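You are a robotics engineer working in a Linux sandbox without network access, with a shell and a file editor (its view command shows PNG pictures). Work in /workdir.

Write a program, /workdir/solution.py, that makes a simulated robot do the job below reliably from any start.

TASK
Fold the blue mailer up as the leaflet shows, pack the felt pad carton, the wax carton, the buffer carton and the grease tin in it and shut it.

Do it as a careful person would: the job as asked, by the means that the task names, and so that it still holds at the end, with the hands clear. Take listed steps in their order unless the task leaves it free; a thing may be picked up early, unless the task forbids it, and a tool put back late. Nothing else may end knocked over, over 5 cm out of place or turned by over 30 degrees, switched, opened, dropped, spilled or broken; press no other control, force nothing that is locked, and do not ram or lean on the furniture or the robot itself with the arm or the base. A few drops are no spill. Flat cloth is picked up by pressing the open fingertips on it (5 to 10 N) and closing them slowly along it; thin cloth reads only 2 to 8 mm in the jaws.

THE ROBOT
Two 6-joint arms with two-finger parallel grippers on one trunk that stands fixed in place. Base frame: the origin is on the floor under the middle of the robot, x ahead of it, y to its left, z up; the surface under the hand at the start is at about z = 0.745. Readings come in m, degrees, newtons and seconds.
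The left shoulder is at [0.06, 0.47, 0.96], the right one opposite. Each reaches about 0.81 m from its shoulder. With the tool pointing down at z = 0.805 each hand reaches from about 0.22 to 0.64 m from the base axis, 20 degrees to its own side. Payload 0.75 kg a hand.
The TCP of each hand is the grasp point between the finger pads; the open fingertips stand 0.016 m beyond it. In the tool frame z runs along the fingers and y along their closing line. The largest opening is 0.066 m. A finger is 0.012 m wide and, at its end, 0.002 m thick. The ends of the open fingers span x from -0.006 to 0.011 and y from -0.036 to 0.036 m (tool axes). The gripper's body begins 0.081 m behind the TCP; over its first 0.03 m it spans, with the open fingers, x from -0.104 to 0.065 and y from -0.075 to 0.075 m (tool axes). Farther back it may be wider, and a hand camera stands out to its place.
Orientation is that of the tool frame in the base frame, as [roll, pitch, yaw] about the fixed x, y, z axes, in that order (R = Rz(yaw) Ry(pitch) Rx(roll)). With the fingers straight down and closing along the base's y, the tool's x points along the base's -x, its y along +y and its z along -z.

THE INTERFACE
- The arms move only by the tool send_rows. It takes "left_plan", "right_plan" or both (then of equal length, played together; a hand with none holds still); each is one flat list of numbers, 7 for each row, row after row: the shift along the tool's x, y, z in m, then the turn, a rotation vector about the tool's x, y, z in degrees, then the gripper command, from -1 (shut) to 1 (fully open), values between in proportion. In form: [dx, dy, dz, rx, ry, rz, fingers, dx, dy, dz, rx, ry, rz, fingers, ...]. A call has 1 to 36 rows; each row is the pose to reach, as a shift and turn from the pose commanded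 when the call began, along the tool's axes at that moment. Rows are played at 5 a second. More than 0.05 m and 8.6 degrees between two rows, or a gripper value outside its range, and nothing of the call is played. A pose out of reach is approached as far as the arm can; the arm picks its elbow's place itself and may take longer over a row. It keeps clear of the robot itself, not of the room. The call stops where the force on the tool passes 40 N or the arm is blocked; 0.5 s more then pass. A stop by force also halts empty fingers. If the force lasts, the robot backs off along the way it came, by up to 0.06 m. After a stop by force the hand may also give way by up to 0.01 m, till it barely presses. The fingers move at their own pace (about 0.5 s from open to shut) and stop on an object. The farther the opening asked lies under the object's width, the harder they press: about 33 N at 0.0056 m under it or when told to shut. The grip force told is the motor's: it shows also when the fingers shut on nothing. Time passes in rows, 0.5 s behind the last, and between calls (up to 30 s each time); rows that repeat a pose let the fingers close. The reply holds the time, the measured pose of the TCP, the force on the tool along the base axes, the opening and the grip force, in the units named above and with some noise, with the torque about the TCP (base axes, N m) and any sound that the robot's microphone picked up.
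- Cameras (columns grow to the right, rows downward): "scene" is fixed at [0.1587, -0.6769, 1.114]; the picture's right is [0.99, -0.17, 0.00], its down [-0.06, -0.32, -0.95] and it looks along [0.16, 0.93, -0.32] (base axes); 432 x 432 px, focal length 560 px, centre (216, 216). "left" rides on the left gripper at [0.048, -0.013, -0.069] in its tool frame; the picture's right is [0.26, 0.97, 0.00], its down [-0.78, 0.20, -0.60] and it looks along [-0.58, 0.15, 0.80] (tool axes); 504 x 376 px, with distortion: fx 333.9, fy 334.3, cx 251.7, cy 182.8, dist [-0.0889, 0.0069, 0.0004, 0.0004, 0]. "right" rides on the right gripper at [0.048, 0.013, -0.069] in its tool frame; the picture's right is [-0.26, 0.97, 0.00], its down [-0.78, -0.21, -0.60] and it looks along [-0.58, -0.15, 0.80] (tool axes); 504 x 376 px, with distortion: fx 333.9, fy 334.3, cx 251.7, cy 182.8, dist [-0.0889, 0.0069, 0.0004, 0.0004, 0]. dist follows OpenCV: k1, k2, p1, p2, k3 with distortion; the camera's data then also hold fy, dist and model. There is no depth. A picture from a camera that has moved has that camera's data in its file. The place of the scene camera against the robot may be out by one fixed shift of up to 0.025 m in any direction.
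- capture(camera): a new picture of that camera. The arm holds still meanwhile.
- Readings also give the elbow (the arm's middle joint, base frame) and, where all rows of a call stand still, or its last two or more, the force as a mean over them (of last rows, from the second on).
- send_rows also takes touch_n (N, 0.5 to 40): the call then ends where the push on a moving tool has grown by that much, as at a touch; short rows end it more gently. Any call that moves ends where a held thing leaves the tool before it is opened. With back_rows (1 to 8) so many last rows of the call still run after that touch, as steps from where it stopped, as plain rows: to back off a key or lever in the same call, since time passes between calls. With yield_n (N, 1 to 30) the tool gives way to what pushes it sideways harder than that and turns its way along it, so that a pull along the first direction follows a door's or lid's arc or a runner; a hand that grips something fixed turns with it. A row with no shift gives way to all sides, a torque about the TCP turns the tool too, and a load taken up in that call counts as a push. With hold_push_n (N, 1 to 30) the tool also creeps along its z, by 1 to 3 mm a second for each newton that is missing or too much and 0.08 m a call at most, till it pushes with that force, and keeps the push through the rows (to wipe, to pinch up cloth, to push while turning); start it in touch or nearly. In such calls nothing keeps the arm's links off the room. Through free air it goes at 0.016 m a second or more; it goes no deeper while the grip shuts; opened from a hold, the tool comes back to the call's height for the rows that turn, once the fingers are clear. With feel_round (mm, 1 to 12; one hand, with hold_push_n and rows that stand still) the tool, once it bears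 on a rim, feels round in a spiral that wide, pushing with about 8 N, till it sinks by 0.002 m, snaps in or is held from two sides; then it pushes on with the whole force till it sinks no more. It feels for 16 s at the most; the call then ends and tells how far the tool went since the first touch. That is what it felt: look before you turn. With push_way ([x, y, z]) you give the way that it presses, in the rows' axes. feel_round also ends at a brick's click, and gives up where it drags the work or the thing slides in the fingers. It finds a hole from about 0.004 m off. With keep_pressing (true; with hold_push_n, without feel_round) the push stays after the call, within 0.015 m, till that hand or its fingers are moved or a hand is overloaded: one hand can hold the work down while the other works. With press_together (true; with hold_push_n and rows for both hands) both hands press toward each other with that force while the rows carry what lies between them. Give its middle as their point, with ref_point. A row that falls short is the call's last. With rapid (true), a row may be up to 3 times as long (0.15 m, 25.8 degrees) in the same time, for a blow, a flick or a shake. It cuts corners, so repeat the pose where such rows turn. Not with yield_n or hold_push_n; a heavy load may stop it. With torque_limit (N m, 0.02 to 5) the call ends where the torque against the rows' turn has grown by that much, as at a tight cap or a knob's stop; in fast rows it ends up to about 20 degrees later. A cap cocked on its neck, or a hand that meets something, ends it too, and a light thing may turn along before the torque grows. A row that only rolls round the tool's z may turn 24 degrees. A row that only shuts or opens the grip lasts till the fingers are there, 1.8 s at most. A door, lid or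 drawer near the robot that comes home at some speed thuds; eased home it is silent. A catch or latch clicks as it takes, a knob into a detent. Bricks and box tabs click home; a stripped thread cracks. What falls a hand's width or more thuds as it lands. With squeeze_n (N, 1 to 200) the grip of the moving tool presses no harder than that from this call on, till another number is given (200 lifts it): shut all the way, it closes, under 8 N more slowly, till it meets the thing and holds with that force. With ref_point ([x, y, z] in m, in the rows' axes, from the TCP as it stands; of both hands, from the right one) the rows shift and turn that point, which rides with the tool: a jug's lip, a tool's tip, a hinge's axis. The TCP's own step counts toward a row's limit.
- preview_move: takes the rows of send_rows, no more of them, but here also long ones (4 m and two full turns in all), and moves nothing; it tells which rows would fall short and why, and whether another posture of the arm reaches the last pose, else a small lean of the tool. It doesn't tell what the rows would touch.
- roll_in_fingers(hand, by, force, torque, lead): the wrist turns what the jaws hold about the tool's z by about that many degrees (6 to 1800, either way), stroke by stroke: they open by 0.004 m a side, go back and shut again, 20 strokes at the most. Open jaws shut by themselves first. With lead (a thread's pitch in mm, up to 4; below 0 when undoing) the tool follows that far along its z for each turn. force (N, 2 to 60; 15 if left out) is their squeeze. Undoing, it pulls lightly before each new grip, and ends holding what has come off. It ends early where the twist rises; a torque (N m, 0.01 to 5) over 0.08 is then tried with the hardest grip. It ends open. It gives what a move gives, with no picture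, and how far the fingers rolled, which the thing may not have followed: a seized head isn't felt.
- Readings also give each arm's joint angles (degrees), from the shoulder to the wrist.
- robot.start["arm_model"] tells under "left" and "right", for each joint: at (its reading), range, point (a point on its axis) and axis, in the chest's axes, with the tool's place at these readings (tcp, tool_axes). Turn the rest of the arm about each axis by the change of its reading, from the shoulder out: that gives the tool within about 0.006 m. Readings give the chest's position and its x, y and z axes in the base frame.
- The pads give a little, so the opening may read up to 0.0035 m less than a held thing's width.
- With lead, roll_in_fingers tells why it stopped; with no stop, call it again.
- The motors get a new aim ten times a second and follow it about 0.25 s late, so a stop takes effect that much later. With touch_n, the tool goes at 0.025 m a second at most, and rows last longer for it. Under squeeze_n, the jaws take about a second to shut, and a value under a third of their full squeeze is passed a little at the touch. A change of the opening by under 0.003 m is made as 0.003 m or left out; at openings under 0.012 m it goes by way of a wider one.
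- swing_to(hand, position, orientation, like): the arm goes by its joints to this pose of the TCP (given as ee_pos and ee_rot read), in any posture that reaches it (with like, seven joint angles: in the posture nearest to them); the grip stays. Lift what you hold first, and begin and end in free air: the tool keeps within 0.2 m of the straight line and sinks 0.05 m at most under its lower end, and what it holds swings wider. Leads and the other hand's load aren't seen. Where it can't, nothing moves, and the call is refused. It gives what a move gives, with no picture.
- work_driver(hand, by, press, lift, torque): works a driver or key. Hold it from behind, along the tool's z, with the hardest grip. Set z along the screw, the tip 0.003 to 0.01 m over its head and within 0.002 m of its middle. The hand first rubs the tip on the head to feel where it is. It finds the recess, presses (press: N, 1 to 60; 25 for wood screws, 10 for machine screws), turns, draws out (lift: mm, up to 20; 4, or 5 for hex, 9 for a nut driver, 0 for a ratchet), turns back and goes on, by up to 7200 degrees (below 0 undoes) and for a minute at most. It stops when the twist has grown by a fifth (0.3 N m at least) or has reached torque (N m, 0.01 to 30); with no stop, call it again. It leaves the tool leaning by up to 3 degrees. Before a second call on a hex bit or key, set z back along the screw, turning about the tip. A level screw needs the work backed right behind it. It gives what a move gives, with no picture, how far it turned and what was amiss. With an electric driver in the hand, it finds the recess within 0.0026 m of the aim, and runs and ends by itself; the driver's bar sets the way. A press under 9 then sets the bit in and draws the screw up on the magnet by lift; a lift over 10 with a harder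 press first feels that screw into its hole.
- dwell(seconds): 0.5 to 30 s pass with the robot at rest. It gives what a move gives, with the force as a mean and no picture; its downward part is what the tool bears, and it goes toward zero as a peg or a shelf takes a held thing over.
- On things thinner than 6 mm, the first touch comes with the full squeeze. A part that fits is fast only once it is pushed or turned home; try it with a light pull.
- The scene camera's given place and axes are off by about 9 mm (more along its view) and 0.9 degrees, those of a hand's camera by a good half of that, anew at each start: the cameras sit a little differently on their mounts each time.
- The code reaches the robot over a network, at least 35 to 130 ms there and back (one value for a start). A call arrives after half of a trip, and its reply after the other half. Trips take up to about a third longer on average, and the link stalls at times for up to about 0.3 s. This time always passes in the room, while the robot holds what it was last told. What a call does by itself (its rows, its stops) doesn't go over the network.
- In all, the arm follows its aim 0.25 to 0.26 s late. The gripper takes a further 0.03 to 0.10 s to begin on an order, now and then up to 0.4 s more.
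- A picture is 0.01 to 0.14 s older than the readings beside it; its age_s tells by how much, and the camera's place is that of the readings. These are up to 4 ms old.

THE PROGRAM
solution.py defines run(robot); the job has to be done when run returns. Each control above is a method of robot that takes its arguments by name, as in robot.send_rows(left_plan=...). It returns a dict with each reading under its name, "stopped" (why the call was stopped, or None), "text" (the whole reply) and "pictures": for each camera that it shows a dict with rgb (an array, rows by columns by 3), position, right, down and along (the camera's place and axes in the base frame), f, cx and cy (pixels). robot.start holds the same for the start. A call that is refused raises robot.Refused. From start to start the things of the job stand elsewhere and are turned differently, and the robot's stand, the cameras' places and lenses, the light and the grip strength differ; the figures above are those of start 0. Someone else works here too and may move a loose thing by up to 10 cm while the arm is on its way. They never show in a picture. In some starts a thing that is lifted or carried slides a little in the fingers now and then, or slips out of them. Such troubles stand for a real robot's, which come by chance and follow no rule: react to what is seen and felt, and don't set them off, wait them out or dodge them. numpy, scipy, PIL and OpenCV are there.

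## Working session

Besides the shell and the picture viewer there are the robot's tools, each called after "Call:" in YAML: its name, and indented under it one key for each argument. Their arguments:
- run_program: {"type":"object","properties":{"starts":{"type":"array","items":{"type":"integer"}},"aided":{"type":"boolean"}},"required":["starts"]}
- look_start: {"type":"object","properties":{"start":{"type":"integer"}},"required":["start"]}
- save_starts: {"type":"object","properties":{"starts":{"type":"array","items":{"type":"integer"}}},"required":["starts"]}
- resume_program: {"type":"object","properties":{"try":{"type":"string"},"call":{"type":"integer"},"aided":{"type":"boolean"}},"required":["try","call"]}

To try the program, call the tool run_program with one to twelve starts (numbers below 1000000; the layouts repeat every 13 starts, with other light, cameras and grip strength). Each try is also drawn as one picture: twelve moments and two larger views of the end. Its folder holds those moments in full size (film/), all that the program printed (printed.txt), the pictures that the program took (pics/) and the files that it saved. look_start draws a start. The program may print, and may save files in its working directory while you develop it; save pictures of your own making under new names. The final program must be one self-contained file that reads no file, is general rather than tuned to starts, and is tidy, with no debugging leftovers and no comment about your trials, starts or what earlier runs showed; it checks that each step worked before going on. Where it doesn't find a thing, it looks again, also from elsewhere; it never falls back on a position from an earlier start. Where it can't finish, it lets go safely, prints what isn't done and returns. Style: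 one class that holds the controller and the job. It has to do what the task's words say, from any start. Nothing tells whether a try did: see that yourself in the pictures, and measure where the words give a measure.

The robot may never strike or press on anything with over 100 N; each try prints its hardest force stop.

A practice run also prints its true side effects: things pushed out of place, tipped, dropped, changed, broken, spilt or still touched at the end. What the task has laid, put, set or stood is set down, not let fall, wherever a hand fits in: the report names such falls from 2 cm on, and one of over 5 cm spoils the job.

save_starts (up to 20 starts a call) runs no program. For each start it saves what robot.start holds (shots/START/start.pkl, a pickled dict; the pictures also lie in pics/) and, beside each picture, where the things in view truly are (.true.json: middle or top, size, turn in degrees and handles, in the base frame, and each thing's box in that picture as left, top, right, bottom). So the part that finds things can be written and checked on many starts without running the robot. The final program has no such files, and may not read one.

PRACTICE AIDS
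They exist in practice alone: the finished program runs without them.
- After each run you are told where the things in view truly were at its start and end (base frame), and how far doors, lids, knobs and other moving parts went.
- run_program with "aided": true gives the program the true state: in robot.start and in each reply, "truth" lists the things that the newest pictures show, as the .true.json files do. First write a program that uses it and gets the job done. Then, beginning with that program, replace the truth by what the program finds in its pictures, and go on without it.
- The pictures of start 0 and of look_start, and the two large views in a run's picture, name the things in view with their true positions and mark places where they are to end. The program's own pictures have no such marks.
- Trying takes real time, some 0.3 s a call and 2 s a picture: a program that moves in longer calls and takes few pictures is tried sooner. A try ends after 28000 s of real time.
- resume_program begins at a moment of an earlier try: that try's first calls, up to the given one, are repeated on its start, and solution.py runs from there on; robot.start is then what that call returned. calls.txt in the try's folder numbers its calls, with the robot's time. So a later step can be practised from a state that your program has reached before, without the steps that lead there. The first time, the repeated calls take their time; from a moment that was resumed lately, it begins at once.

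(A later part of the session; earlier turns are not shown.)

```bash
cd /workdir && cat s/50_job.py
```

```text
    # ---- holding and folding ----

    def approach(self, hand, target):
        """Takes a hand to where it begins to work on the mailer, and makes sure that this has not been moved."""
        self.travel(hand, target)
        if self.holder:
            return
        place, angles = self.place, self.angles
        self.observe([self.sample_mailer(self.view(camera)) for camera in ("scene", self.other(hand))])
        moved = np.abs(self.place - place) > [8, 8, 4]
        if moved.any():
            raise RuntimeError("the mailer has been moved")
        self.place, self.angles = place, angles

    def pinch(self, hand, least, most, squeeze=200):
        """Shuts the fingers on something of such a thickness."""
        self.grip(hand, 0, 3 if squeeze > 30 else 6, squeeze)
        self.show(hand, 'pinch')
        if not least <= self.last[f"{hand}_width"] * 1000 <= most:
            raise RuntimeError(f"the {hand} hand did not get hold")

    def pin_base(self, hand, wall):
        """Presses the base on the table near its middle, clear of a wall that is to come up."""
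        spots = [(u, SIDE[hand] * v, CARD) for u in (-12, 0, 12) for v in (-20, 5, 30, 55)]
        turns = self.leaning(-65 * SIDE[hand], 35, (25, 61))
        points, turns = np.repeat(spots, len(turns), 0), np.tile(turns, (len(spots), 1, 1))
        stages = [self.stage(points + [0, 0, up], turns, push=DOWN, back=back) for up, back in ((30, 50), (8, 0))]
        stages += [self.stage(points, turns, push=DOWN, force=21 * DOWN, angles={wall: angle}) for angle in (65, 100)]
        stages[-1]["cost"] += (((points - [0, -20 * SIDE[hand], CARD]) / [8, 20, 1]) ** 2).sum(1)
        way = self.choose(hand, stages, rigid=True)
        self.approach(hand, way[0])
        self.follow(hand, way[1:2], pace=20)
        self.follow(hand, way[2:3], pace=5, rest=2)
        self.show(hand, 'pinned')

    def clamp(self, hand, press=16):
        """Grips the front wall from above and presses it down, which holds the mailer and keeps that wall upright."""
        turns = self.forking(0, [0], range(-60, 61, 10))
        turns = turns[SIDE[hand] * turns[:, 1, 2] < -0.3]
        points = np.repeat([[-63, SIDE[hand] * v, 48] for v in (25, 40, 55)], len(turns), 0)
        turns = np.tile(turns, (3, 1, 1))
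        stages = [self.stage(points - [out, 0, 0], turns, opening, back=back, touch=["front wall"])
                  for out, opening, back in ((6, OPEN, 60), (6, OPEN, 0), (0, 36, 0))]
        across = SIDE[hand] * (points[:, 1, None] + turns[:, 1] @ (self.hand_points[0] - [2, 0, 16]).T)
        stages[-1]["cost"] += (np.maximum(15 - across.min(1), 0) / 8) ** 2 + (points[:, 1] / 25) ** 2
        way = self.choose(hand, stages, rigid=True)
        self.approach(hand, way[0])
        self.follow(hand, way[1:])
        self.pinch(hand, 0.5, 5)
        self.nudge(hand, force=(0, 0, -press), rest=2)
        self.angles["front wall"] = 90

    def drag(self, hand, place):
        """Slides the mailer, which the hand holds, to another place."""
        position, axes = self.pose_of(hand, self.joints[hand])
        point, press, targets = self.to_mailer(position), self.force[hand], []
        for share in np.linspace(0, 1, 6)[1:]:
            between = self.place + share * (np.array(place) - self.place)
            targets.append((self.to_base(point, between), self.about(2, between[2] - self.place[2]) @ axes,
                            self.opening[hand], np.zeros(3)))
        self.nudge(hand, force=(0, 0, 0), rest=0)
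        self.follow(hand, targets, pace=15, rest=2)
        self.place = np.array(place, float)
        self.nudge(hand, force=press, rest=2)

    def release(self, hand, back=60, up=40):
        """Lifts a hand off and draws it back along its fingers, as far as the arm can."""
        position, axes = self.pose_of(hand, self.joints[hand])
        for share in (1, 0.7, 0.4, 0.1):
            ends = (position + [0, 0, 8], position + [0, 0, up] - share * back * axes[:, 2])
            rows = self.rows_along(hand, [(end, axes, self.opening[hand], np.zeros(3)) for end in ends], 25)
            if rows:
                self.play(hand, rows, 0)
                return

    def slide(self, hand, place, goal, spots, height, press, touch=()):
        """Presses both open fingertips on a flat thing, at one of the spots, and drags it from its place to a goal (x, y).

        The fingertips creep on it, so they move briskly, and a little farther than the thing is to go.
        Going away from the shoulder they dig in, so they press more lightly, as does a hand that was stopped before.
        Returns where to look for the thing.
        """
        outward, heading = (step / np.linalg.norm(step) for step in (place[:2] - SHOULDER[hand][:2], goal - place[:2]))
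        press *= self.firmness[hand] * (1 - 0.3 * max(outward @ heading, 0))
        pairs = [((u, v, height), turn) for u, v, toward in spots for turn in self.forking(toward, [0], range(-40, 41, 10))]
        points, turns = (np.array(part) for part in zip(*pairs))
        shift = np.r_[goal - place[:2], 0] @ self.about(2, place[2])
        pull = DOWN + 0.4 * shift / np.linalg.norm(shift)
        stops = ((0, 45, 0), (0, 8, 0), (0, 0, DOWN), (0.1, 0, pull), (1.1, 0, pull), (1.1, 0, pull), (1.1, 4, 0), (1.1, 45, 0))
        way = self.choose(hand, [self.stage(points + share * shift + [0, 0, up], turns, 58, 0, DOWN, np.full(3, press) * push,
                                            None if share else touch, place=place) for share, up, push in stops], rigid=True)
        self.travel(hand, way[0])
        self.settle(hand)
        self.follow(hand, way[1:2], pace=20)
        self.follow(hand, way[2:3], pace=5)
        self.show(hand, 'landed %d' % height)
        if self.fingertip(hand)[2] > height + 10:
            print("sliding: something lies under the fingers")
            self.follow(hand, way[1::-1], pace=20, rest=0)
            return place
        if self.attempt("sliding", lambda: self.follow(hand, way[3:], pace=36, rest=0)):
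            return np.r_[goal, place[2]]
        self.firmness[hand] *= 0.8
        return place

    def turned_place(self, by):
        """Where the blank comes to lie when it is turned by so many degrees."""
        pivot = np.array([40, -80 * np.sign(by), 0])
        return np.r_[self.to_base(pivot - self.about(2, by) @ pivot)[:2], self.place[2] + by]

    def turn_blank(self, by):
        """Turns the blank by drawing a fingertip along the table, toward the robot, against the edge of a side."""
        hand, start = "left" if by > 0 else "right", np.array([72, 212 * np.sign(by), 0])
        stops = [(self.place, up, push) for up, push in ((40, 0), (6, 0), (-2, 1.5))]
        stops += [(self.turned_place(angle), 0, 0.5) for angle in np.linspace(0, by + 2.5 * np.sign(by), 4)[1:]]
        way = self.choose(hand, [self.stage(start + [0, 0, up], self.leaning(0, 90, (10, 41)), push=DOWN, facing=0, force=push * DOWN,
                                            place=place) for place, up, push in stops + [(stops[-1][0], 40, 0)]], rigid=True)
        floor = self.touch_table(hand, way, DOWN)
        self.show(hand, 'floor %.1f' % floor)
        self.follow(hand, [(position + [0, 0, np.clip(floor, 0, 3)], *rest) for position, *rest in way[3:]], pace=10, rest=0)
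        self.place = self.turned_place(by)

    def touch_table(self, hand, way, finger):
        """Comes down onto the table along a way, and tells by how much the fingertip stays above where it should."""
        self.travel(hand, way[0])
        self.follow(hand, way[1:2])
        self.settle(hand)
        self.follow(hand, way[2:3], pace=4, rest=2)
        axes = way[2][1]
        return self.fingertip(hand, np.sign(axes[:, 1] @ self.about(2, self.place[2]) @ finger))[2]

    def pry_ear(self, hand, end, push):
        """Presses a fingertip against the edge of a flat ear and lifts it by friction, so that a finger fits under."""
        sign, u = SIDE[hand], 90 if end == "back" else -90
        outward, turns = np.array([0, sign, 0.0]), self.forking(-90 * sign, [7], range(-20, 21, 10))

        def stages(floor):
            stops = [(162.5, 40, 0, 0), (162.5, 6, 0, 0), (162.5, -2, 0, -2), (157, floor, push, -1)]
            stops += [(100 + 57 * np.cos(angle), floor + 57 * np.sin(angle), push, 2) for angle in np.radians(range(7, 36, 7))]
            return [self.stage(np.array([u, sign * v, z]), turns, OPEN, outward, force=[0, 0, up] - inward * outward)
                    for v, z, inward, up in stops + [(168, 42, 0, 0), (168, 70, 0, 0)]]

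        floor = self.touch_table(hand, self.choose(hand, stages(0), rigid=True), outward)
        way = self.choose(hand, stages(floor), onward=True, rigid=True)
        self.follow(hand, way[3:4], pace=3, rest=2)
        self.show(hand, 'floor %.1f' % floor)
        self.follow(hand, way[4:-2], rest=0)
        self.show(hand, 'pried')
        self.follow(hand, way[-2:], rest=0)

    def astride(self, name, slants):
        """The tool turns, on the flat blank, that have a panel between the fingers and point at its hinge aslant."""
        fingers = self.about(2, np.array(slants)) @ -np.array([*PANELS[name][2], 0])
        return np.array([np.c_[np.cross([0, 0, up], along), [0, 0, up], along] for along in fingers for up in (1, -1)])

    def fold_wall(self, hand, end, far=156):
        """Pinches a raised ear at its root, and swings the wall by it far past square, so that it stays upright."""
        sign, ahead = SIDE[hand], 1 if end == "back" else -1
        wall, ear, start = f"{end} wall", f"{hand} {end} ear", self.angles[f"{end} wall"]
        slants = -sign * ahead * np.array([10, 20, 30, 40])

        def held(angle, opening=0, back=0, force=(0, 0, 0)):
            angles = {wall: angle, ear: np.interp(angle, [0, 70, 110, 156], [51, 12, -4, -36])}
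            turn, shift = self.fold({**self.angles, **angles})[ear]
            return self.stage(turn @ [ahead * 111, sign * 105, CARD / 2] + shift, turn @ self.astride(ear, slants), opening,
                              back=back, force=force, angles=angles, touch=[wall, ear, "lid", f"{hand} wing"])

        stages = []
        for v, up, share in ((185, 40, 0), (170, 4, 0), (145, 4, 0), (118, 6, 1)):
            point, push = self.underside(wall, ahead * 102, sign * v, {})
            turn = self.fold({**self.angles, ear: np.interp(start, [0, 70], [40, 12])})[ear][0]
            stages.append(self.stage(point + push * (up - min(0.7 * start, 25)), turn @ self.astride(ear, share * slants),
                                     OPEN, -push, touch=[wall, ear] if stages else ()))
        stages.append(held(start, 14))
        for angle in (*np.linspace(start, 100, 7)[1:], *np.linspace(100, far, 5)[1:]):
            push = self.underside(wall, 0, 0, {wall: angle})[1]
            stages.append(held(angle, force=push * min(1 + angle / 30, 4) + DOWN * np.interp(angle, [60, 100, 156], [0, 8, 11])))
        stages += [held(angle, force=5 * DOWN) for angle in (130, 110, 88)] + [held(88, 36, back) for back in (0, 45, 90)]
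        way = self.choose(hand, stages, rigid=True)
        self.travel(hand, way[0])
        self.follow(hand, way[1:2])
        self.settle(hand)
        self.follow(hand, way[2:5], pace=10, rest=2)
        self.pinch(hand, 0.5, 9)
        self.follow(hand, way[5:11], rest=0)
        self.show(hand, 'at 100')
        self.angles[wall] = 100
        self.let_go()
        self.park(self.other(hand), 400)
        self.follow(hand, way[11:15], rest=2)
        self.show(hand, 'at end')
        self.follow(hand, way[15:18], rest=0)
        self.grip(hand, 36)
        self.follow(hand, way[18:], pace=20, rest=0)
        self.angles.update({wall: 80, ear: 0})

    def fold_ear(self, hand, side, end):
        """Sweeps an ear in, far past square, so that it stays near square when it springs back."""
        name, sign = f"{side} {end} ear", SIDE[side]
        spot = (93.5 if end == "back" else -93.5, sign * 143)
        now, turns = self.angles[name], self.leaning(-90 * sign, 100, (15, 61))
        start = now - 15 if now > 68 else min(now, 0)
        point, push = self.underside(name, *spot, {name: start - 25})
        stages = [self.stage(point, turns, push=push, back=back, facing=-0.3) for back in (45, 0)]
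        for angle in np.linspace(start, 155, 11):
            point, push = self.underside(name, *spot, {name: angle})
            stages.append(self.stage(point, turns, push=push, force=push * max(angle, 0) / 50, touch=[name],
                                     angles={name: max(angle, now)}, facing=np.interp(angle, [0, 120], [0, 0.35])))
        way = self.choose(hand, stages)
        self.travel(hand, way[0])
        self.follow(hand, way[1:])
        self.follow(hand, [(*stop[:3], np.zeros(3)) for stop in way[::-1]], pace=20, rest=0)
        self.angles[name] = 80

    def push_panel(self, hand, name, spot, start, end, turns, force=0.0, at=None):
        """Pushes a panel with the shut fingers from one angle to another, and comes back the same way."""
        stages = []
        for angle in np.linspace(start, end, int(abs(end - start) / 15) + 2):
            point, push = self.underside(at or name, *spot, {name: angle})
            if not stages:
                stages.append(self.stage(point, turns, push=push, back=40, facing=0))
            stages.append(self.stage(point, turns, push=push, force=push * force * (angle - start) / (end - start),
                                     touch=[at or name], angles={name: max(angle, self.angles[name])}, facing=0.1))
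        way = self.choose(hand, stages)
        self.travel(hand, way[0])
        self.follow(hand, way[1:])
        self.follow(hand, [(*stop[:3], np.zeros(3)) for stop in way[::-1]], pace=20, rest=0)

    def chain(self, side, outer, top=0, inner=0):
        return {f"{side} outer wall": outer, f"{side} wall top": top, f"{side} inner wall": inner}

    def lift_side(self, side):
        """The holding hand raises the mailer to let a finger under one side, which is then bent up as a whole."""
        hand, sign, name = side, SIDE[side], f"{side} inner wall"
        inward, turns = np.array([0, -sign, 0.0]), self.forking(-90 * sign, [30, 37], range(-30, 31, 10))
        stages = [self.stage([-30, sign * v, 14], turns, OPEN, -inward) for v in (262, 226)]
        for lift, reach in ((12, 224), (22, 222), (34, 220), (46, 218), (58, 216), (70, 215), (82, 215)):
            angles = self.chain(side, lift)
            point, push = self.underside(name, -30, sign * reach, angles)
            stages.append(self.stage(point - push * max(48 - lift, 0) / 4, turns, OPEN, -inward, None, 2 * push,
                                     list(angles), angles))
        way = self.choose(hand, stages)
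        self.travel(hand, way[0])
        holder = self.other(hand)
        far = 105 if self.angles[f"{holder} outer wall"] > 80 else 238
        by = sign * np.degrees(34 / (far + 238))
        self.nudge(holder, force=(0, 0, 0), rest=0)
< truncated lines 248-265 >
...in(side, 0), f"{side} front ear", f"{side} back ear"]

        def held(outer, top, opening=0, back=0, force=0):
            angles = self.chain(side, outer, top)
            turn, shift = self.fold({**self.angles, **angles})[name]
            return self.stage(spots @ turn.T + shift, turn @ flat, opening, back=back, angles=angles,
                              force=-force * self.underside(f"{side} outer wall", 0, 0, angles)[1], touch=touch)

        stages, start = [], self.angles[f"{side} outer wall"]
        steep = self.fold({**self.angles, **self.chain(side, 72)})[name][0] @ flat
        for outer, reach, opening in ((start - 5, 258, OPEN), (start - 2, 226, OPEN), (55, 222, OPEN), (68, 212, 36)):
            point, push = self.underside(f"{side} inner wall", 0, sign * reach, self.chain(side, outer))
            stages.append(self.stage(point, steep, opening, -push, touch=touch, angles=self.chain(side, max(outer, start))))
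        stages.append(held(72, 0, 16))
        stages += [held(72 - 69 * share, far * share, force=4 + 3 * share) for share in np.linspace(0, 1, 7)[1:]]
        stages += [held(40, 75), held(72, 40), held(45, 55), held(45, 55, 44), held(45, 55, 44, 100)]
        way = self.choose(hand, stages, rigid=True)
        self.travel(hand, way[0])
        self.follow(hand, way[1:5])
        self.settle(hand)
        self.pinch(hand, 0.5, 6)
        self.follow(hand, way[5:11], pace=6, rest=2)
        self.show(hand, 'stamped')
        self.follow(hand, way[11:14], rest=0)
        self.grip(hand, 44)
        self.follow(hand, way[15:], pace=20, rest=0)
        self.angles.update(self.chain(side, 42, 58))

    def roll_side(self, side):
        """One finger stands the outer wall up and then the other rolls the inner wall down; both end pinching them.

        An inner wall that came down before the outer one is upright would drag the ears inward and jam on them.
        """
        hand, sign = side, SIDE[side]
        inward, toward, sways = np.array([0, -sign, 0.0]), -90 * sign, range(-30, 31, 10)
        touch = [*self.chain(side, 0), f"{side} front ear", f"{side} back ear"]
        stages = []
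        for v, height, tilt, opening, outer, top, inner, push in (
                (210, 36, 55, 66, 42, 58, 0, 0), (180, 30, 55, 66, 47, 58, 0, 0), (160, 34, 55, 66, 57, 62, 0, 1),
                (140, 38, 55, 66, 68, 62, 0, 2), (120, 40, 55, 66, 79, 60, 0, 3), (105.5, 41, 54, 66, 90, 56, 0, 4),
                (105.5, 34, 45, 66, 90, 70, 0, 4), (105.5, 28, 37, 64, 90, 88, 5, 4), (105.5, 23, 28, 58, 90, 88, 20, 3),
                (105.5, 21, 19, 50, 90, 88, 35, 2), (105.5, 21, 10, 40, 90, 88, 47, 1), (105.5, 21, 2, 32, 90, 88, 57, 0),
                (105.5, 21, -4, 26, 90, 88, 64, 0)):
            stages.append(self.stage(np.array([-12, sign * v, height]), self.forking(toward, [tilt], sways), opening, -inward,
                                     None, push * inward - [0, 0, 3 * (inner > 0)], touch if stages else (),
                                     self.chain(side, outer, top, inner)))
        way = self.choose(hand, stages)
        self.travel(hand, way[0])
        self.follow(hand, way[1:3], pace=8)
        self.show(hand, 'past wing')
        self.nudge(self.other(hand), force=(0, 0, -15))
        self.follow(hand, way[3:6], pace=8, rest=3)
        self.show(hand, 'stood')
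        self.follow(hand, way[6:], pace=6)
        self.show(hand, 'rolled')
        self.pinch(hand, 7, 32)

    def click_side(self, side):
        """Works the pinched inner wall down till its tabs click: the hand rolls out gripping lightly, and in gripping hard."""
        sign = SIDE[side]
        self.play(side, [(self.read_joints(side), 0, 4 * DOWN)], 4)
        self.rock(side, -6 * sign, 4)
        for back, squeeze in [(4, 22)] + [(14, 200)] * 5:
            self.grip(side, 0, 4, 5)
            self.rock(side, -back * sign, 2)
            self.grip(side, 0, 4, squeeze)
            for by, press in ((6, 6), (4, 8), (4, 8)):
                self.rock(side, by * sign, press)
                self.show(side, 'sq%d rock%d' % (squeeze, by))
                if self.clicked:
                    self.rock(side, 3 * sign, 9)
                    return

    def press_side(self, side):
        """Presses on the top of a side that stands with its tabs only part way in, at one spot after another, till they click."""
        turns = self.forking(0, range(0, 31, 10), (-10, 0, 10))
        for u in (0, 25, -25):
            stops = ((30, 0), (8, 0), (0, 14), (0, 24), (8, 0), (30, 0))
            way = self.choose(side, [self.stage(np.array([u, SIDE[side] * 98.5, 68.5 + up]), turns, push=DOWN, force=press * DOWN,
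                                                touch=self.chain(side, 0)) for up, press in stops], rigid=True)
            self.travel(side, way[0])
            self.follow(side, way[1:2])
            self.settle(side)
            for stop in way[2:4]:
                self.follow(side, [stop], pace=4, rest=2)
                self.show(side, 'pressed')
            self.follow(side, way[4:], rest=0)
            if self.clicked:
                return

    def rock(self, hand, by, press, pivot=None):
        """Rolls the hand about the mailer's u axis, round a pivot or round its own fingertips."""
        position, axes = self.pose_of(hand, self.joints[hand])
        heading = self.about(2, self.place[2])
        turn = heading @ self.about(0, by) @ heading.T
        pivot = position + axes @ [2, 0, 16] if pivot is None else self.to_base(pivot)
        self.follow(hand, [(pivot + turn @ (position - pivot), turn @ axes, 0, np.array([0, 0, -press]))], rest=2)

    def clamp_ear(self, hand):
        """Holds the mailer by a back ear, with the back wall just short of upright so that a side can pass its wing."""
        name, sign, start = f"{hand} back ear", SIDE[hand], self.angles["back wall"]
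        flat, stages = self.astride(name, -sign * np.arange(30, 141, 10)), []
        self.angles[name] -= 3
        for wall, opening, back, press in ((start, 44, 50, 0), (start, 44, 0, 0), ((start + 85) / 2, 0, 0, 4), (85, 0, 0, 7)):
            turn, shift = self.fold({**self.angles, "back wall": wall})[name]
            stages.append(self.stage(turn @ [104, sign * 138, CARD / 2] + shift, turn @ flat, opening, back=back,
                                     force=press * DOWN, touch=[name, f"{hand} front ear"], angles={"back wall": wall}))
        way = self.choose(hand, stages, rigid=True)
        self.approach(hand, way[0])
        self.follow(hand, way[1:2])
        self.show(hand, 'astride')
        self.pinch(hand, 0.5, 8)
        self.follow(hand, way[2:], pace=4, rest=2)
        self.show(hand, 'upright')
        self.angles["back wall"] = 85

    def beside(self, hand, twists=(0,)):
        """The tool turns that come at the standing lid from a hand's own side, closing across it."""
        return self.forking(0, [0], [-SIDE[hand] * sway for sway in range(50, 91, 10)], twists)

    def clamp_side(self, hand, press=16, u=-22, height=46):
        """Grips a side that stands and presses it down, clear of where the flap and the wings are to come."""
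        turns = self.forking(-90 * SIDE[hand], [0], range(-50, 51, 10))
        turns = turns[turns[:, 0, 2] > 0.3]
        way = self.choose(hand, [self.stage(np.array([u, SIDE[hand] * 100.4, height]), turns, 40, back=back,
                                            touch=self.chain(hand, 0), angles={"flap": 70}) for back in (106 - height, 0)])
        self.approach(hand, way[0])
        self.follow(hand, way[1:])
        self.pinch(hand, 5, 14)
        self.nudge(hand, force=(0, 0, -press), rest=2)

    def bend(self, hand, name, spot, slants, end, lean=0, force=0):
        """Creases a panel of the lid: it lies between the fingers, whose tips pinch its hinge, and turns with them."""
        flat, start, lid, stages = self.astride(name, slants), self.angles[name], self.angles["lid"], []
        for share, opening, back in ((0, OPEN, 85), (0, OPEN, 0), *((share, 0, 0) for share in np.linspace(0, 1, 7)),
                                     (1, 24, 0), (0.8, 40, 40), (0.7, 40, 85)):
            angles = {name: start + share * (end - start), "lid": lid + share * (lean - lid)}
            turn, shift = self.fold({**self.angles, **angles})[name]
            stages.append(self.stage(turn @ [*spot, CARD / 2] + shift, turn @ flat, opening, back=back, angles=angles,
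                                     force=(force * (share > 0) * (opening == 0), 0, 0), touch=[name, "lid"]))
        way = self.choose(hand, stages, rigid=True)
        self.travel(hand, way[0])
        self.follow(hand, way[1:2])
        self.grip(hand, 0, 3)
        self.follow(hand, way[3:9])
        self.grip(hand, 24)
        self.follow(hand, way[10:], pace=20)
        self.angles[name] = 0.55 * end

    def flatten(self, hand, name, spot, turns, force, far, gap):
        """One finger sweeps a panel of the lid round while the other goes behind the lid; then both pinch it to a gap."""
        front = np.array([-1.0, 0, 0])
        point, push = self.underside(name, *spot, {name: 10})
        stages = [self.stage(point, turns, 10, front, back=back) for back in (50, 0)]
        sweep = ((40, 30, 0), (60, 52, 0.5), (80, 64, 1), (100, 64, 1), (118, 52, 1), (135, 38, 0.5), (150, 29, 0), (162, 20, 0))
        for angle, opening, share in (stop for stop in sweep if stop[0] <= far):
            point, push = self.underside(name, *spot, {name: angle})
            stages.append(self.stage(point, turns, opening, front, None, push * force * share, [name, "lid"], {name: angle}))
        way = self.choose(hand, stages)
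        self.travel(hand, way[0])
        self.follow(hand, way[1:])
        self.grip(hand, gap, 3)
        self.show(hand, 'flat')
        self.follow(hand, [(*stop[:3], np.zeros(3)) for stop in way[:2:-1]], pace=20, rest=0)
        self.release(hand, 60, 10)
        self.angles[name] = 0.55 * far

    def fold_flap(self, hand):
        """Creases the flap so that it stays well short of square: its spring is what keeps the lid shut."""
        sign = SIDE[hand]
        self.bend(hand, "flap", (245, sign * 25), [sign * slant for slant in (10, 20, 30, 40, 50)], 90, -5, 3)
        self.flatten(hand, "flap", (287, sign * 15), self.forking(0, [0], [-sign * sway for sway in range(0, 61, 10)]), 6, 138, 27)

    def fold_wing(self, hand):
        """Creases a wing flat, so that it stays square and goes in between the side walls."""
        name, sign = f"{hand} wing", SIDE[hand]
        self.bend(hand, name, (183, sign * 90.5), [-sign * slant for slant in (0, 10, 20, 30)], 70)
        self.flatten(hand, name, (195, sign * 132), self.beside(hand, (-10, 0, 10)), 4, 172, 0)

    def press_ridge(self, hand, press=16):
        """Holds the mailer by the outer edge of a side wall, which leaves the lid free to shut."""
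        turns = self.forking(0, [0], [-SIDE[hand] * sway for sway in (30, 40)])
        point = np.array([0, SIDE[hand] * 104.5, 68.5])
        way = self.choose(hand, [self.stage(point + [0, 0, up], turns, OPEN, back=back, touch=self.chain(hand, 0))
                                 for up, back in ((10, 50), (8, 0), (0, 0))])
        self.approach(hand, way[0])
        self.follow(hand, way[1:2], rest=1)
        self.settle(hand)
        self.follow(hand, [(*way[2][:3], np.array([0, 0, -press]))], pace=5, rest=2)

    def shut_lid(self, hand):
        """The fingers pinch lid and flap toward each other and swing them down; then the lid is pressed home."""
        stages, far, start = [], np.array([1.0, 0, 0]), self.angles["lid"]
        steps = [(start - 8, start - 38, OPEN, 0), (start, start - 38, OPEN, 0), (start, start - 36, 22, 0)]
        steps += [(lid, lid - 34, 22, 1.5) for lid in np.linspace(start, 70, 6)[1:]]
        for lid, tilt, opening, force in steps + [(71, 15, 32, 3), (72, 0, OPEN, 4), (81, 0, OPEN, 6), (90, 0, OPEN, 9)]:
            point, push = self.underside("lid", 215, SIDE[hand] * 10, {"lid": lid})
            turns = self.forking(0, [tilt], [-SIDE[hand] * sway for sway in range(0, 61, 10)])
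            if not stages:
                stages.append(self.stage(point, turns, opening, far, back=60))
            stages.append(self.stage(point, turns, opening, far, None, force * push, ["lid", "flap"],
                                     {"lid": max(lid, start), "flap": 95 if opening > 40 else 110}))
        way = self.choose(hand, stages)
        self.travel(hand, way[0])
        self.follow(hand, way[1:4], pace=8, rest=3)
        self.follow(hand, way[4:], pace=8)
        for press in (14, 20):
            self.nudge(hand, force=(0, 0, -press), rest=2)
            self.show(hand, 'home')

    def carry(self, name):
        """Takes one of the goods by its top, lightly, and sets it down on its spot in the mailer."""
        hand, (length, width, _), place = "right", GOODS[name], self.things[name]
        flips = range(0, 360, 30 if length == width else 180)
        held = self.forking(90, [0], range(-35, 36, 5))
        taken, held = np.vstack([self.about(2, flip) @ held for flip in flips]), np.tile(held, (len(flips), 1, 1))
        low, slot = self.footing(place) + 8, np.array([*SLOTS[name], CARD + 8])
        stages = [self.stage(np.array([0, 0, z]), taken, opening, back=back, touch=[name], place=place)
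                  for z, opening, back in ((low + 20, width + 18, 30), (low, width + 18, 0), (105, width, 0))]
        stages += [self.stage(slot + [short, 0, up], held, width + play, touch=[name]) for short, up, play in (
            (-8, 95, 0), (-8, 25, 0), (-8, 5, 0), (0, 4, 0), (0, 0, 0), (0, 30, 4), (0, 95, 4))]
        way = self.choose(hand, stages, rigid=True, leap=3)
        self.travel(hand, way[0])
        self.settle(hand)
        if not self.is_unmoved(self.view(hand), name):
            raise RuntimeError(f"the {name} has been moved")
        self.follow(hand, way[1:2], rest=2)
        self.pinch(hand, width - 5, width + 3, 7)
        del self.obstacles[name]
        self.carried, shut = name, [(*stop[:2], 0, *stop[3:]) for stop in way]
        try:
            self.follow(hand, shut[2:3], pace=20, rest=0)
            self.approach(hand, shut[3])
            self.set_down(hand, shut[4:8], width)
        except (RuntimeError, self.robot.Refused):
            if self.last[f"{hand}_width"] * 1000 > width - 8:
                self.release(hand, 0, 40)
                self.travel(hand, shut[2])
                self.set_down(hand, shut[:2], width)
            raise
        self.follow(hand, way[8:], rest=0)

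    def set_down(self, hand, way, width):
        """Lowers what a hand carries along a way, and lets go."""
        self.follow(hand, way[:1])
        self.settle(hand)
        self.follow(hand, [*way[1:-1], (*way[-1][:3], DOWN)], pace=6, rest=2)
        self.show(hand, 'down')
        self.carried = None
        self.grip(hand, width + 4)
```

```bash
cd /workdir && cat s/40_plan.py; cat s/00_head.py
```

```text
    # ---- planning ----

    def stage(self, point, turns, opening=0.0, finger=0, push=None, force=(0, 0, 0), touch=(), angles=None, back=0,
              facing=0.35, place=None):
        """One stop on a hand's way: the tool poses to choose from that put a fingertip at a point.

        All is in the mailer's frame, or in that of another place. finger is 0 for the middle, or a direction for the finger lying that way.
        With push, the tip's face that looks that way comes to the point. back draws the hand back along its fingers.
        """
        turns = np.reshape(turns, (-1, 3, 3))
        tips, cost = turns @ [2, 0, 16 + back], 0
        if np.any(finger):
            tips = tips + turns[..., 1] * np.sign(turns[..., 1] @ finger)[:, None] * (opening / 2 + 1)
        if push is not None:
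            depth = np.abs(push @ turns[..., :2]) @ [6, 1 if np.any(finger) else opening / 2 + 2]
            tips = tips + depth[:, None] * push
            cost = (np.maximum(facing - turns[..., 2] @ push, 0) / 0.07) ** 2
        heading = self.about(2, (self.place if place is None else place)[2])
        return dict(position=self.to_base(point - tips, place), axes=heading @ turns, opening=opening,
                    force=heading @ force, touch=touch, angles=angles, cost=cost)

    def choose(self, hand, stages, onward=False, rigid=False, leap=None):
        """The cheapest run of tool poses through the stages: clear of things, off the joints' ends, smooth.

        onward starts from the hand's present pose; rigid keeps one choice throughout; leap is a stage reached through free air.
        """
        before, total, trail = self.joints[hand][None], np.zeros(1), []
        for stage in stages:
            joints = np.vstack([self.joints_for(hand, stage["position"], stage["axes"], wrist) for wrist in (1, -1)])
            margin = np.minimum(joints - JOINT_RANGE[0], JOINT_RANGE[1] - joints).min(1)
            margin = np.minimum(margin, np.abs(joints[:, 4]) - 6)
            kept = np.flatnonzero(margin > 3)
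            if not len(kept):
                raise RuntimeError(f"the {hand} arm cannot reach there")
            joints, margin, kept = joints[kept], margin[kept], kept % len(stage["axes"])
            clouds = self.surroundings(hand, stage["angles"], stage["touch"])
            fingers, body, touched = self.room(hand, joints, stage["opening"], clouds, max(-stage["force"][2], 0))
            cost = sum((np.maximum(wanted - gap, 0) / scale) ** 2 for gap, wanted, scale in (
                (fingers, 8, 3), (body, 20, 5), (touched, 0, 2), (margin, 15, 5), (-np.abs(joints[:, 3]), -110, 30)))
            cost = cost + np.broadcast_to(stage["cost"], len(stage["axes"]))[kept]
            flips = joints[:, None, 4] * before[:, 4] < 0
            steps = cdist(joints, before, "sqeuclidean") + 1e4 * flips
            if len(trail) == leap:
                steps = total + steps / 2000 + 500 * flips
            else:
                steps = total + (steps / 200 + (steps / 1200) ** 3 if trail or onward else np.sqrt(steps) / 100)
            if rigid and trail:
                steps = steps + 1e6 * (kept[:, None] != trail[-1][0])
            total = cost + steps.min(1)
            best = np.argsort(total)[:1500]
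            total, before = total[best], joints[best]
            trail.append((kept[best], before, steps.argmin(1)[best]))
            self.note_gaps(np.minimum(fingers + 5, body)[best], len(trail))
        index, way = total.argmin(), []
        for stage, (kept, joints, parents) in zip(stages[::-1], trail[::-1]):
            way.insert(0, (stage["position"][kept[index]], stage["axes"][kept[index]], stage["opening"], stage["force"],
                           joints[index]))
            self.note_gap(index, len(way))
            index = parents[index]
        self.note(hand, way, self.gaps, total.min())
        return way

    def travel(self, hand, target, rest=1):
        """Takes the hand through free air to a pose, with a wide berth round whatever stands in the way."""
        opening, ends = target[2], np.array([self.joints[hand], target[4]])
        clouds = self.surroundings(hand)

        def gap(joints):
            fingers, body, _ = self.room(hand, joints, max(opening, self.opening[hand]), clouds)
            tips, tools = self.pose_of(hand, joints)
            height = tips[:, 2] + 16 * tools[:, 2, 2] - opening / 2 * np.abs(tools[:, 2, 1]) - TABLE
            height = height - 75 * bool(self.carried)
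            return np.minimum(np.minimum(fingers, body), height)

        def line(a, b):
            return np.linspace(a, b, int(np.abs((b - a) * [2, 2, 1.5, 1, 1, 0.7]).max() / 4) + 2)

        shares = self.random.uniform(-0.1, 1.1, (300, 1))
        nodes = ends[0] + shares * (ends[1] - ends[0]) + self.random.normal(size=(300, 6)) * [15, 15, 15, 20, 20, 30]
        tips, tools = self.pose_of(hand, ends)
        backed = [self.joints_for(hand, tips - out * tools[..., 2] + [0, 0, up], tools, ends)
                  for out, up in ((40, 0), (0, 40), (60, 60), (120, 0), (0, 140))]
        nodes = np.vstack([*backed, nodes - [0, 15, 0, 0, 0, 0]])
        nodes = nodes[((nodes > JOINT_RANGE[0] + 5) & (nodes < JOINT_RANGE[1] - 5)).all(1) & (np.abs(nodes[:, 4]) > 15)]
        nodes = np.vstack([ends, nodes[gap(nodes) > 25]])
        lengths = np.linalg.norm((nodes[:, None] - nodes[None]) * [2, 2, 1.5, 1, 1, 0.7], axis=-1) + 5
        lengths += (600 if self.carried else 60) * (nodes[:, None, 4] * nodes[:, 4] < 0)
        allowed, checked, routes = np.r_[gap(ends) - 2, np.full(len(nodes) - 2, 45)], set(), []
        while len(checked) < 600:
            parents = dijkstra(lengths, False, 1, return_predecessors=True)[1]
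            route = [0]
            while route[-1] != 1:
                route.append(parents[route[-1]])
            legs = [leg for leg in zip(route, route[1:]) if leg not in checked]
            for a, b in legs:
                gaps = gap(line(nodes[a], nodes[b]))
                steps = np.arange(len(gaps))
                asked = np.minimum(allowed[a] + steps, allowed[b] + steps[::-1])
                needed, wished = (max((np.minimum(asked, most) - gaps).max(), 0) for most in (20, 45))
                lengths[a, b] = lengths[b, a] = lengths[a, b] + 100 * needed + 4 * wished
                checked |= {(a, b), (b, a)}
            routes.append((lengths[route[:-1], route[1:]].sum(), route))
            if not legs:
                break
        route, rows = min(routes)[1], []
        for a, b in zip(route, route[1:]):
            for joints in line(nodes[a], nodes[b])[:0:-2][::-1]:
                if abs(joints[4]) > 8 or nodes[a, 4] * nodes[b, 4] > 0:
                    if joints[4] * (rows[-1][0] if rows else self.joints[hand])[4] < 0:
                        self.play(hand, rows, 0)
                        self.swing(hand, joints)
                        rows = []
                    rows.append((joints, opening, np.zeros(3)))
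        self.play(hand, rows, rest)

    def leaning(self, toward, spread=90, tilts=(0, 61)):
        """The tool turns whose fingers lean within a range of tilts and near a heading."""
        fingers = self.turns[:, :, 2]
        tilt = np.degrees(np.arccos(np.clip(-fingers[:, 2], -1, 1)))
        aside = (np.degrees(np.arctan2(fingers[:, 1], fingers[:, 0])) - toward + 180) % 360 - 180
        return self.turns[(tilt >= tilts[0] - 0.1) & (tilt <= tilts[1] + 0.1) & ((np.abs(aside) <= spread) | (tilt < 1))]

    def forking(self, toward, tilts, sways=(0,), twists=(0,)):
        """The tool turns whose closing line runs toward a heading, tilted along it and swayed about it."""
        return np.array([self.about(2, toward + twist) @ self.about(1, -tilt) @ self.about(0, sway) @ self.lean(0, 0, roll)
                         for twist in twists for tilt in tilts for sway in sways for roll in (90, -90)])

    def note(self, *what):
        pass

"""Folds a roll-end mailer, packs four goods in it and shuts it.

Lengths are in mm, angles in degrees, forces in N. The mailer's frame has u toward the lid, v to the left
and z up from the table. A panel's angle is 0 when it lies flat in its parent's plane and 90 when folded.
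"""
import copy
import re

import cv2
import numpy as np
from scipy.sparse.csgraph import dijkstra
from scipy.spatial import cKDTree
from scipy.spatial.distance import cdist
from scipy.spatial.transform import Rotation

HANDS = ("left", "right")
SIDE = {"left": 1, "right": -1}
TABLE = 745.0
CARD = 3.0
OPEN = 66.0
DOWN = np.array([0, 0, -1.0])

# The arms: shoulder places, joint ranges, and how the joints give under weight, friction and load.
SHOULDER = {"left": np.array([60.0, 470, 960]), "right": np.array([60.0, -470, 960])}
SHOULDER_RADIUS = 90
JOINT_RANGE = np.array([[-175, -104, 16, -175, -103, -175], [175, 70, 178, 175, 126, 175]])
STIFFNESS = np.radians([92, 265, 227, 37, 37, 15]) * 1000
FRICTION = np.array([0.22, 0.53, 0.43, 0.2, 0.15, 0.2])
SAG = np.array([0, 0.145, 0.13, 0.75, 0.6, 0]) / 1000
PLATFORM = (178, 846)
REACH = 565

# The left gripper behind its fingers, as boxes in the tool frame: lowest and highest corner. The right is its mirror image.
HAND_BOXES = np.array([[[-33, -75, -111], [33, 75, -81]], [[-112, -22, -140], [-33, 22, -96]],
                       [[30, -28, -105], [65, 6, -64]], [[-35, -35, -235], [35, 35, -111]]], "f")

# The blank. Each panel: parent, a point of its hinge, its direction away from the hinge, its outline.
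EAR = [(63, 100), (124.5, 100), (122.4, 132.2), (108.7, 157.3), (67, 157.3), (63, 155.3)]
PANELS = {
    "base": (None, (0, 0), (0, 0), [(-61.5, -103.4), (61.5, -103.4), (61.5, 103.4), (-61.5, 103.4)]),
    "front wall": ("base", (-61.5, 0), (-1, 0), [(-61.5, 100), (-126.4, 100), (-126.4, -100), (-61.5, -100)]),
    "back wall": ("base", (61.5, 0), (1, 0), [(61.5, -100), (126.3, -100), (126.3, 100), (61.5, 100)]),
    "lid": ("back wall", (126.3, 0), (1, 0), [(126.3, -92), (246.3, -92), (246.3, 92), (126.3, 92)]),
    "flap": ("lid", (246.3, 0), (1, 0), [(246.3, 87), (285.3, 87), (295.2, 83.7), (302.4, 75.4), (304.5, 65),
             (304.5, -65), (302.4, -75.4), (295.2, -83.7), (285.3, -87), (246.3, -87)])}
for side, sign in SIDE.items():
    for name, parent, hinge, outline in (
            ("front ear", "front wall", 100, [(-u, v) for u, v in EAR]),
            ("back ear", "back wall", 100, EAR),
            ("wing", "lid", 92, [(129.2, 92), (239.5, 92), (219.9, 147.7), (180.1, 147.8), (157.6, 133.3),
                                 (142, 119.1), (133.3, 105.7)]),
            ("outer wall", "base", 103.4, [(-63, 103.4), (63, 103.4), (63, 168.3), (-63, 168.3)]),
            ("wall top", f"{side} outer wall", 168.3, [(-59, 168.3), (59, 168.3), (59, 175), (-59, 175)]),
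            ("inner wall", f"{side} wall top", 175, [(-59, 175), (59, 175), (55.9, 238.6), (-55.9, 238.6)])):
        PANELS[f"{side} {name}"] = (parent, (0, sign * hinge), (0, sign), [(u, sign * v) for u, v in outline])

# Two strips that cover the seams of the flat blank, so that it counts as one sheet.
STRIPS = [[(-55, -238), (55, -238), (55, 238), (-55, 238)], [(-116, -86), (285, -86), (285, 86), (-116, 86)]]

# The goods in packing order: length, width, and hue as a direction from the table's colour.
GOODS = {"felt pad carton": (70, 42, 194), "wax carton": (85, 26, 8), "buffer carton": (55, 40, -52),
         "grease tin": (41, 41, -88)}
SLOTS = dict(zip(GOODS, [(4, 42), (4, -1), (25, -43), (-24, -43)]))
GOODS_HEIGHT = 18.0
BOARD = (280, 150, 9.0)
TABLE_TINT = np.array([1.13, 1, 0.76])

# The steps in x, y and heading at which a mailer that is not where it was expected is looked for.
SEARCH = np.array([(x, y, turn) for x in range(-2, 3) for y in range(-2, 3) for turn in (-0.3, 0, 0.3)])

PACKING_PLACE = (360, 33, 13)
SHUTTING_PLACE = (410, 70, -20)


class MailerPacker:
```

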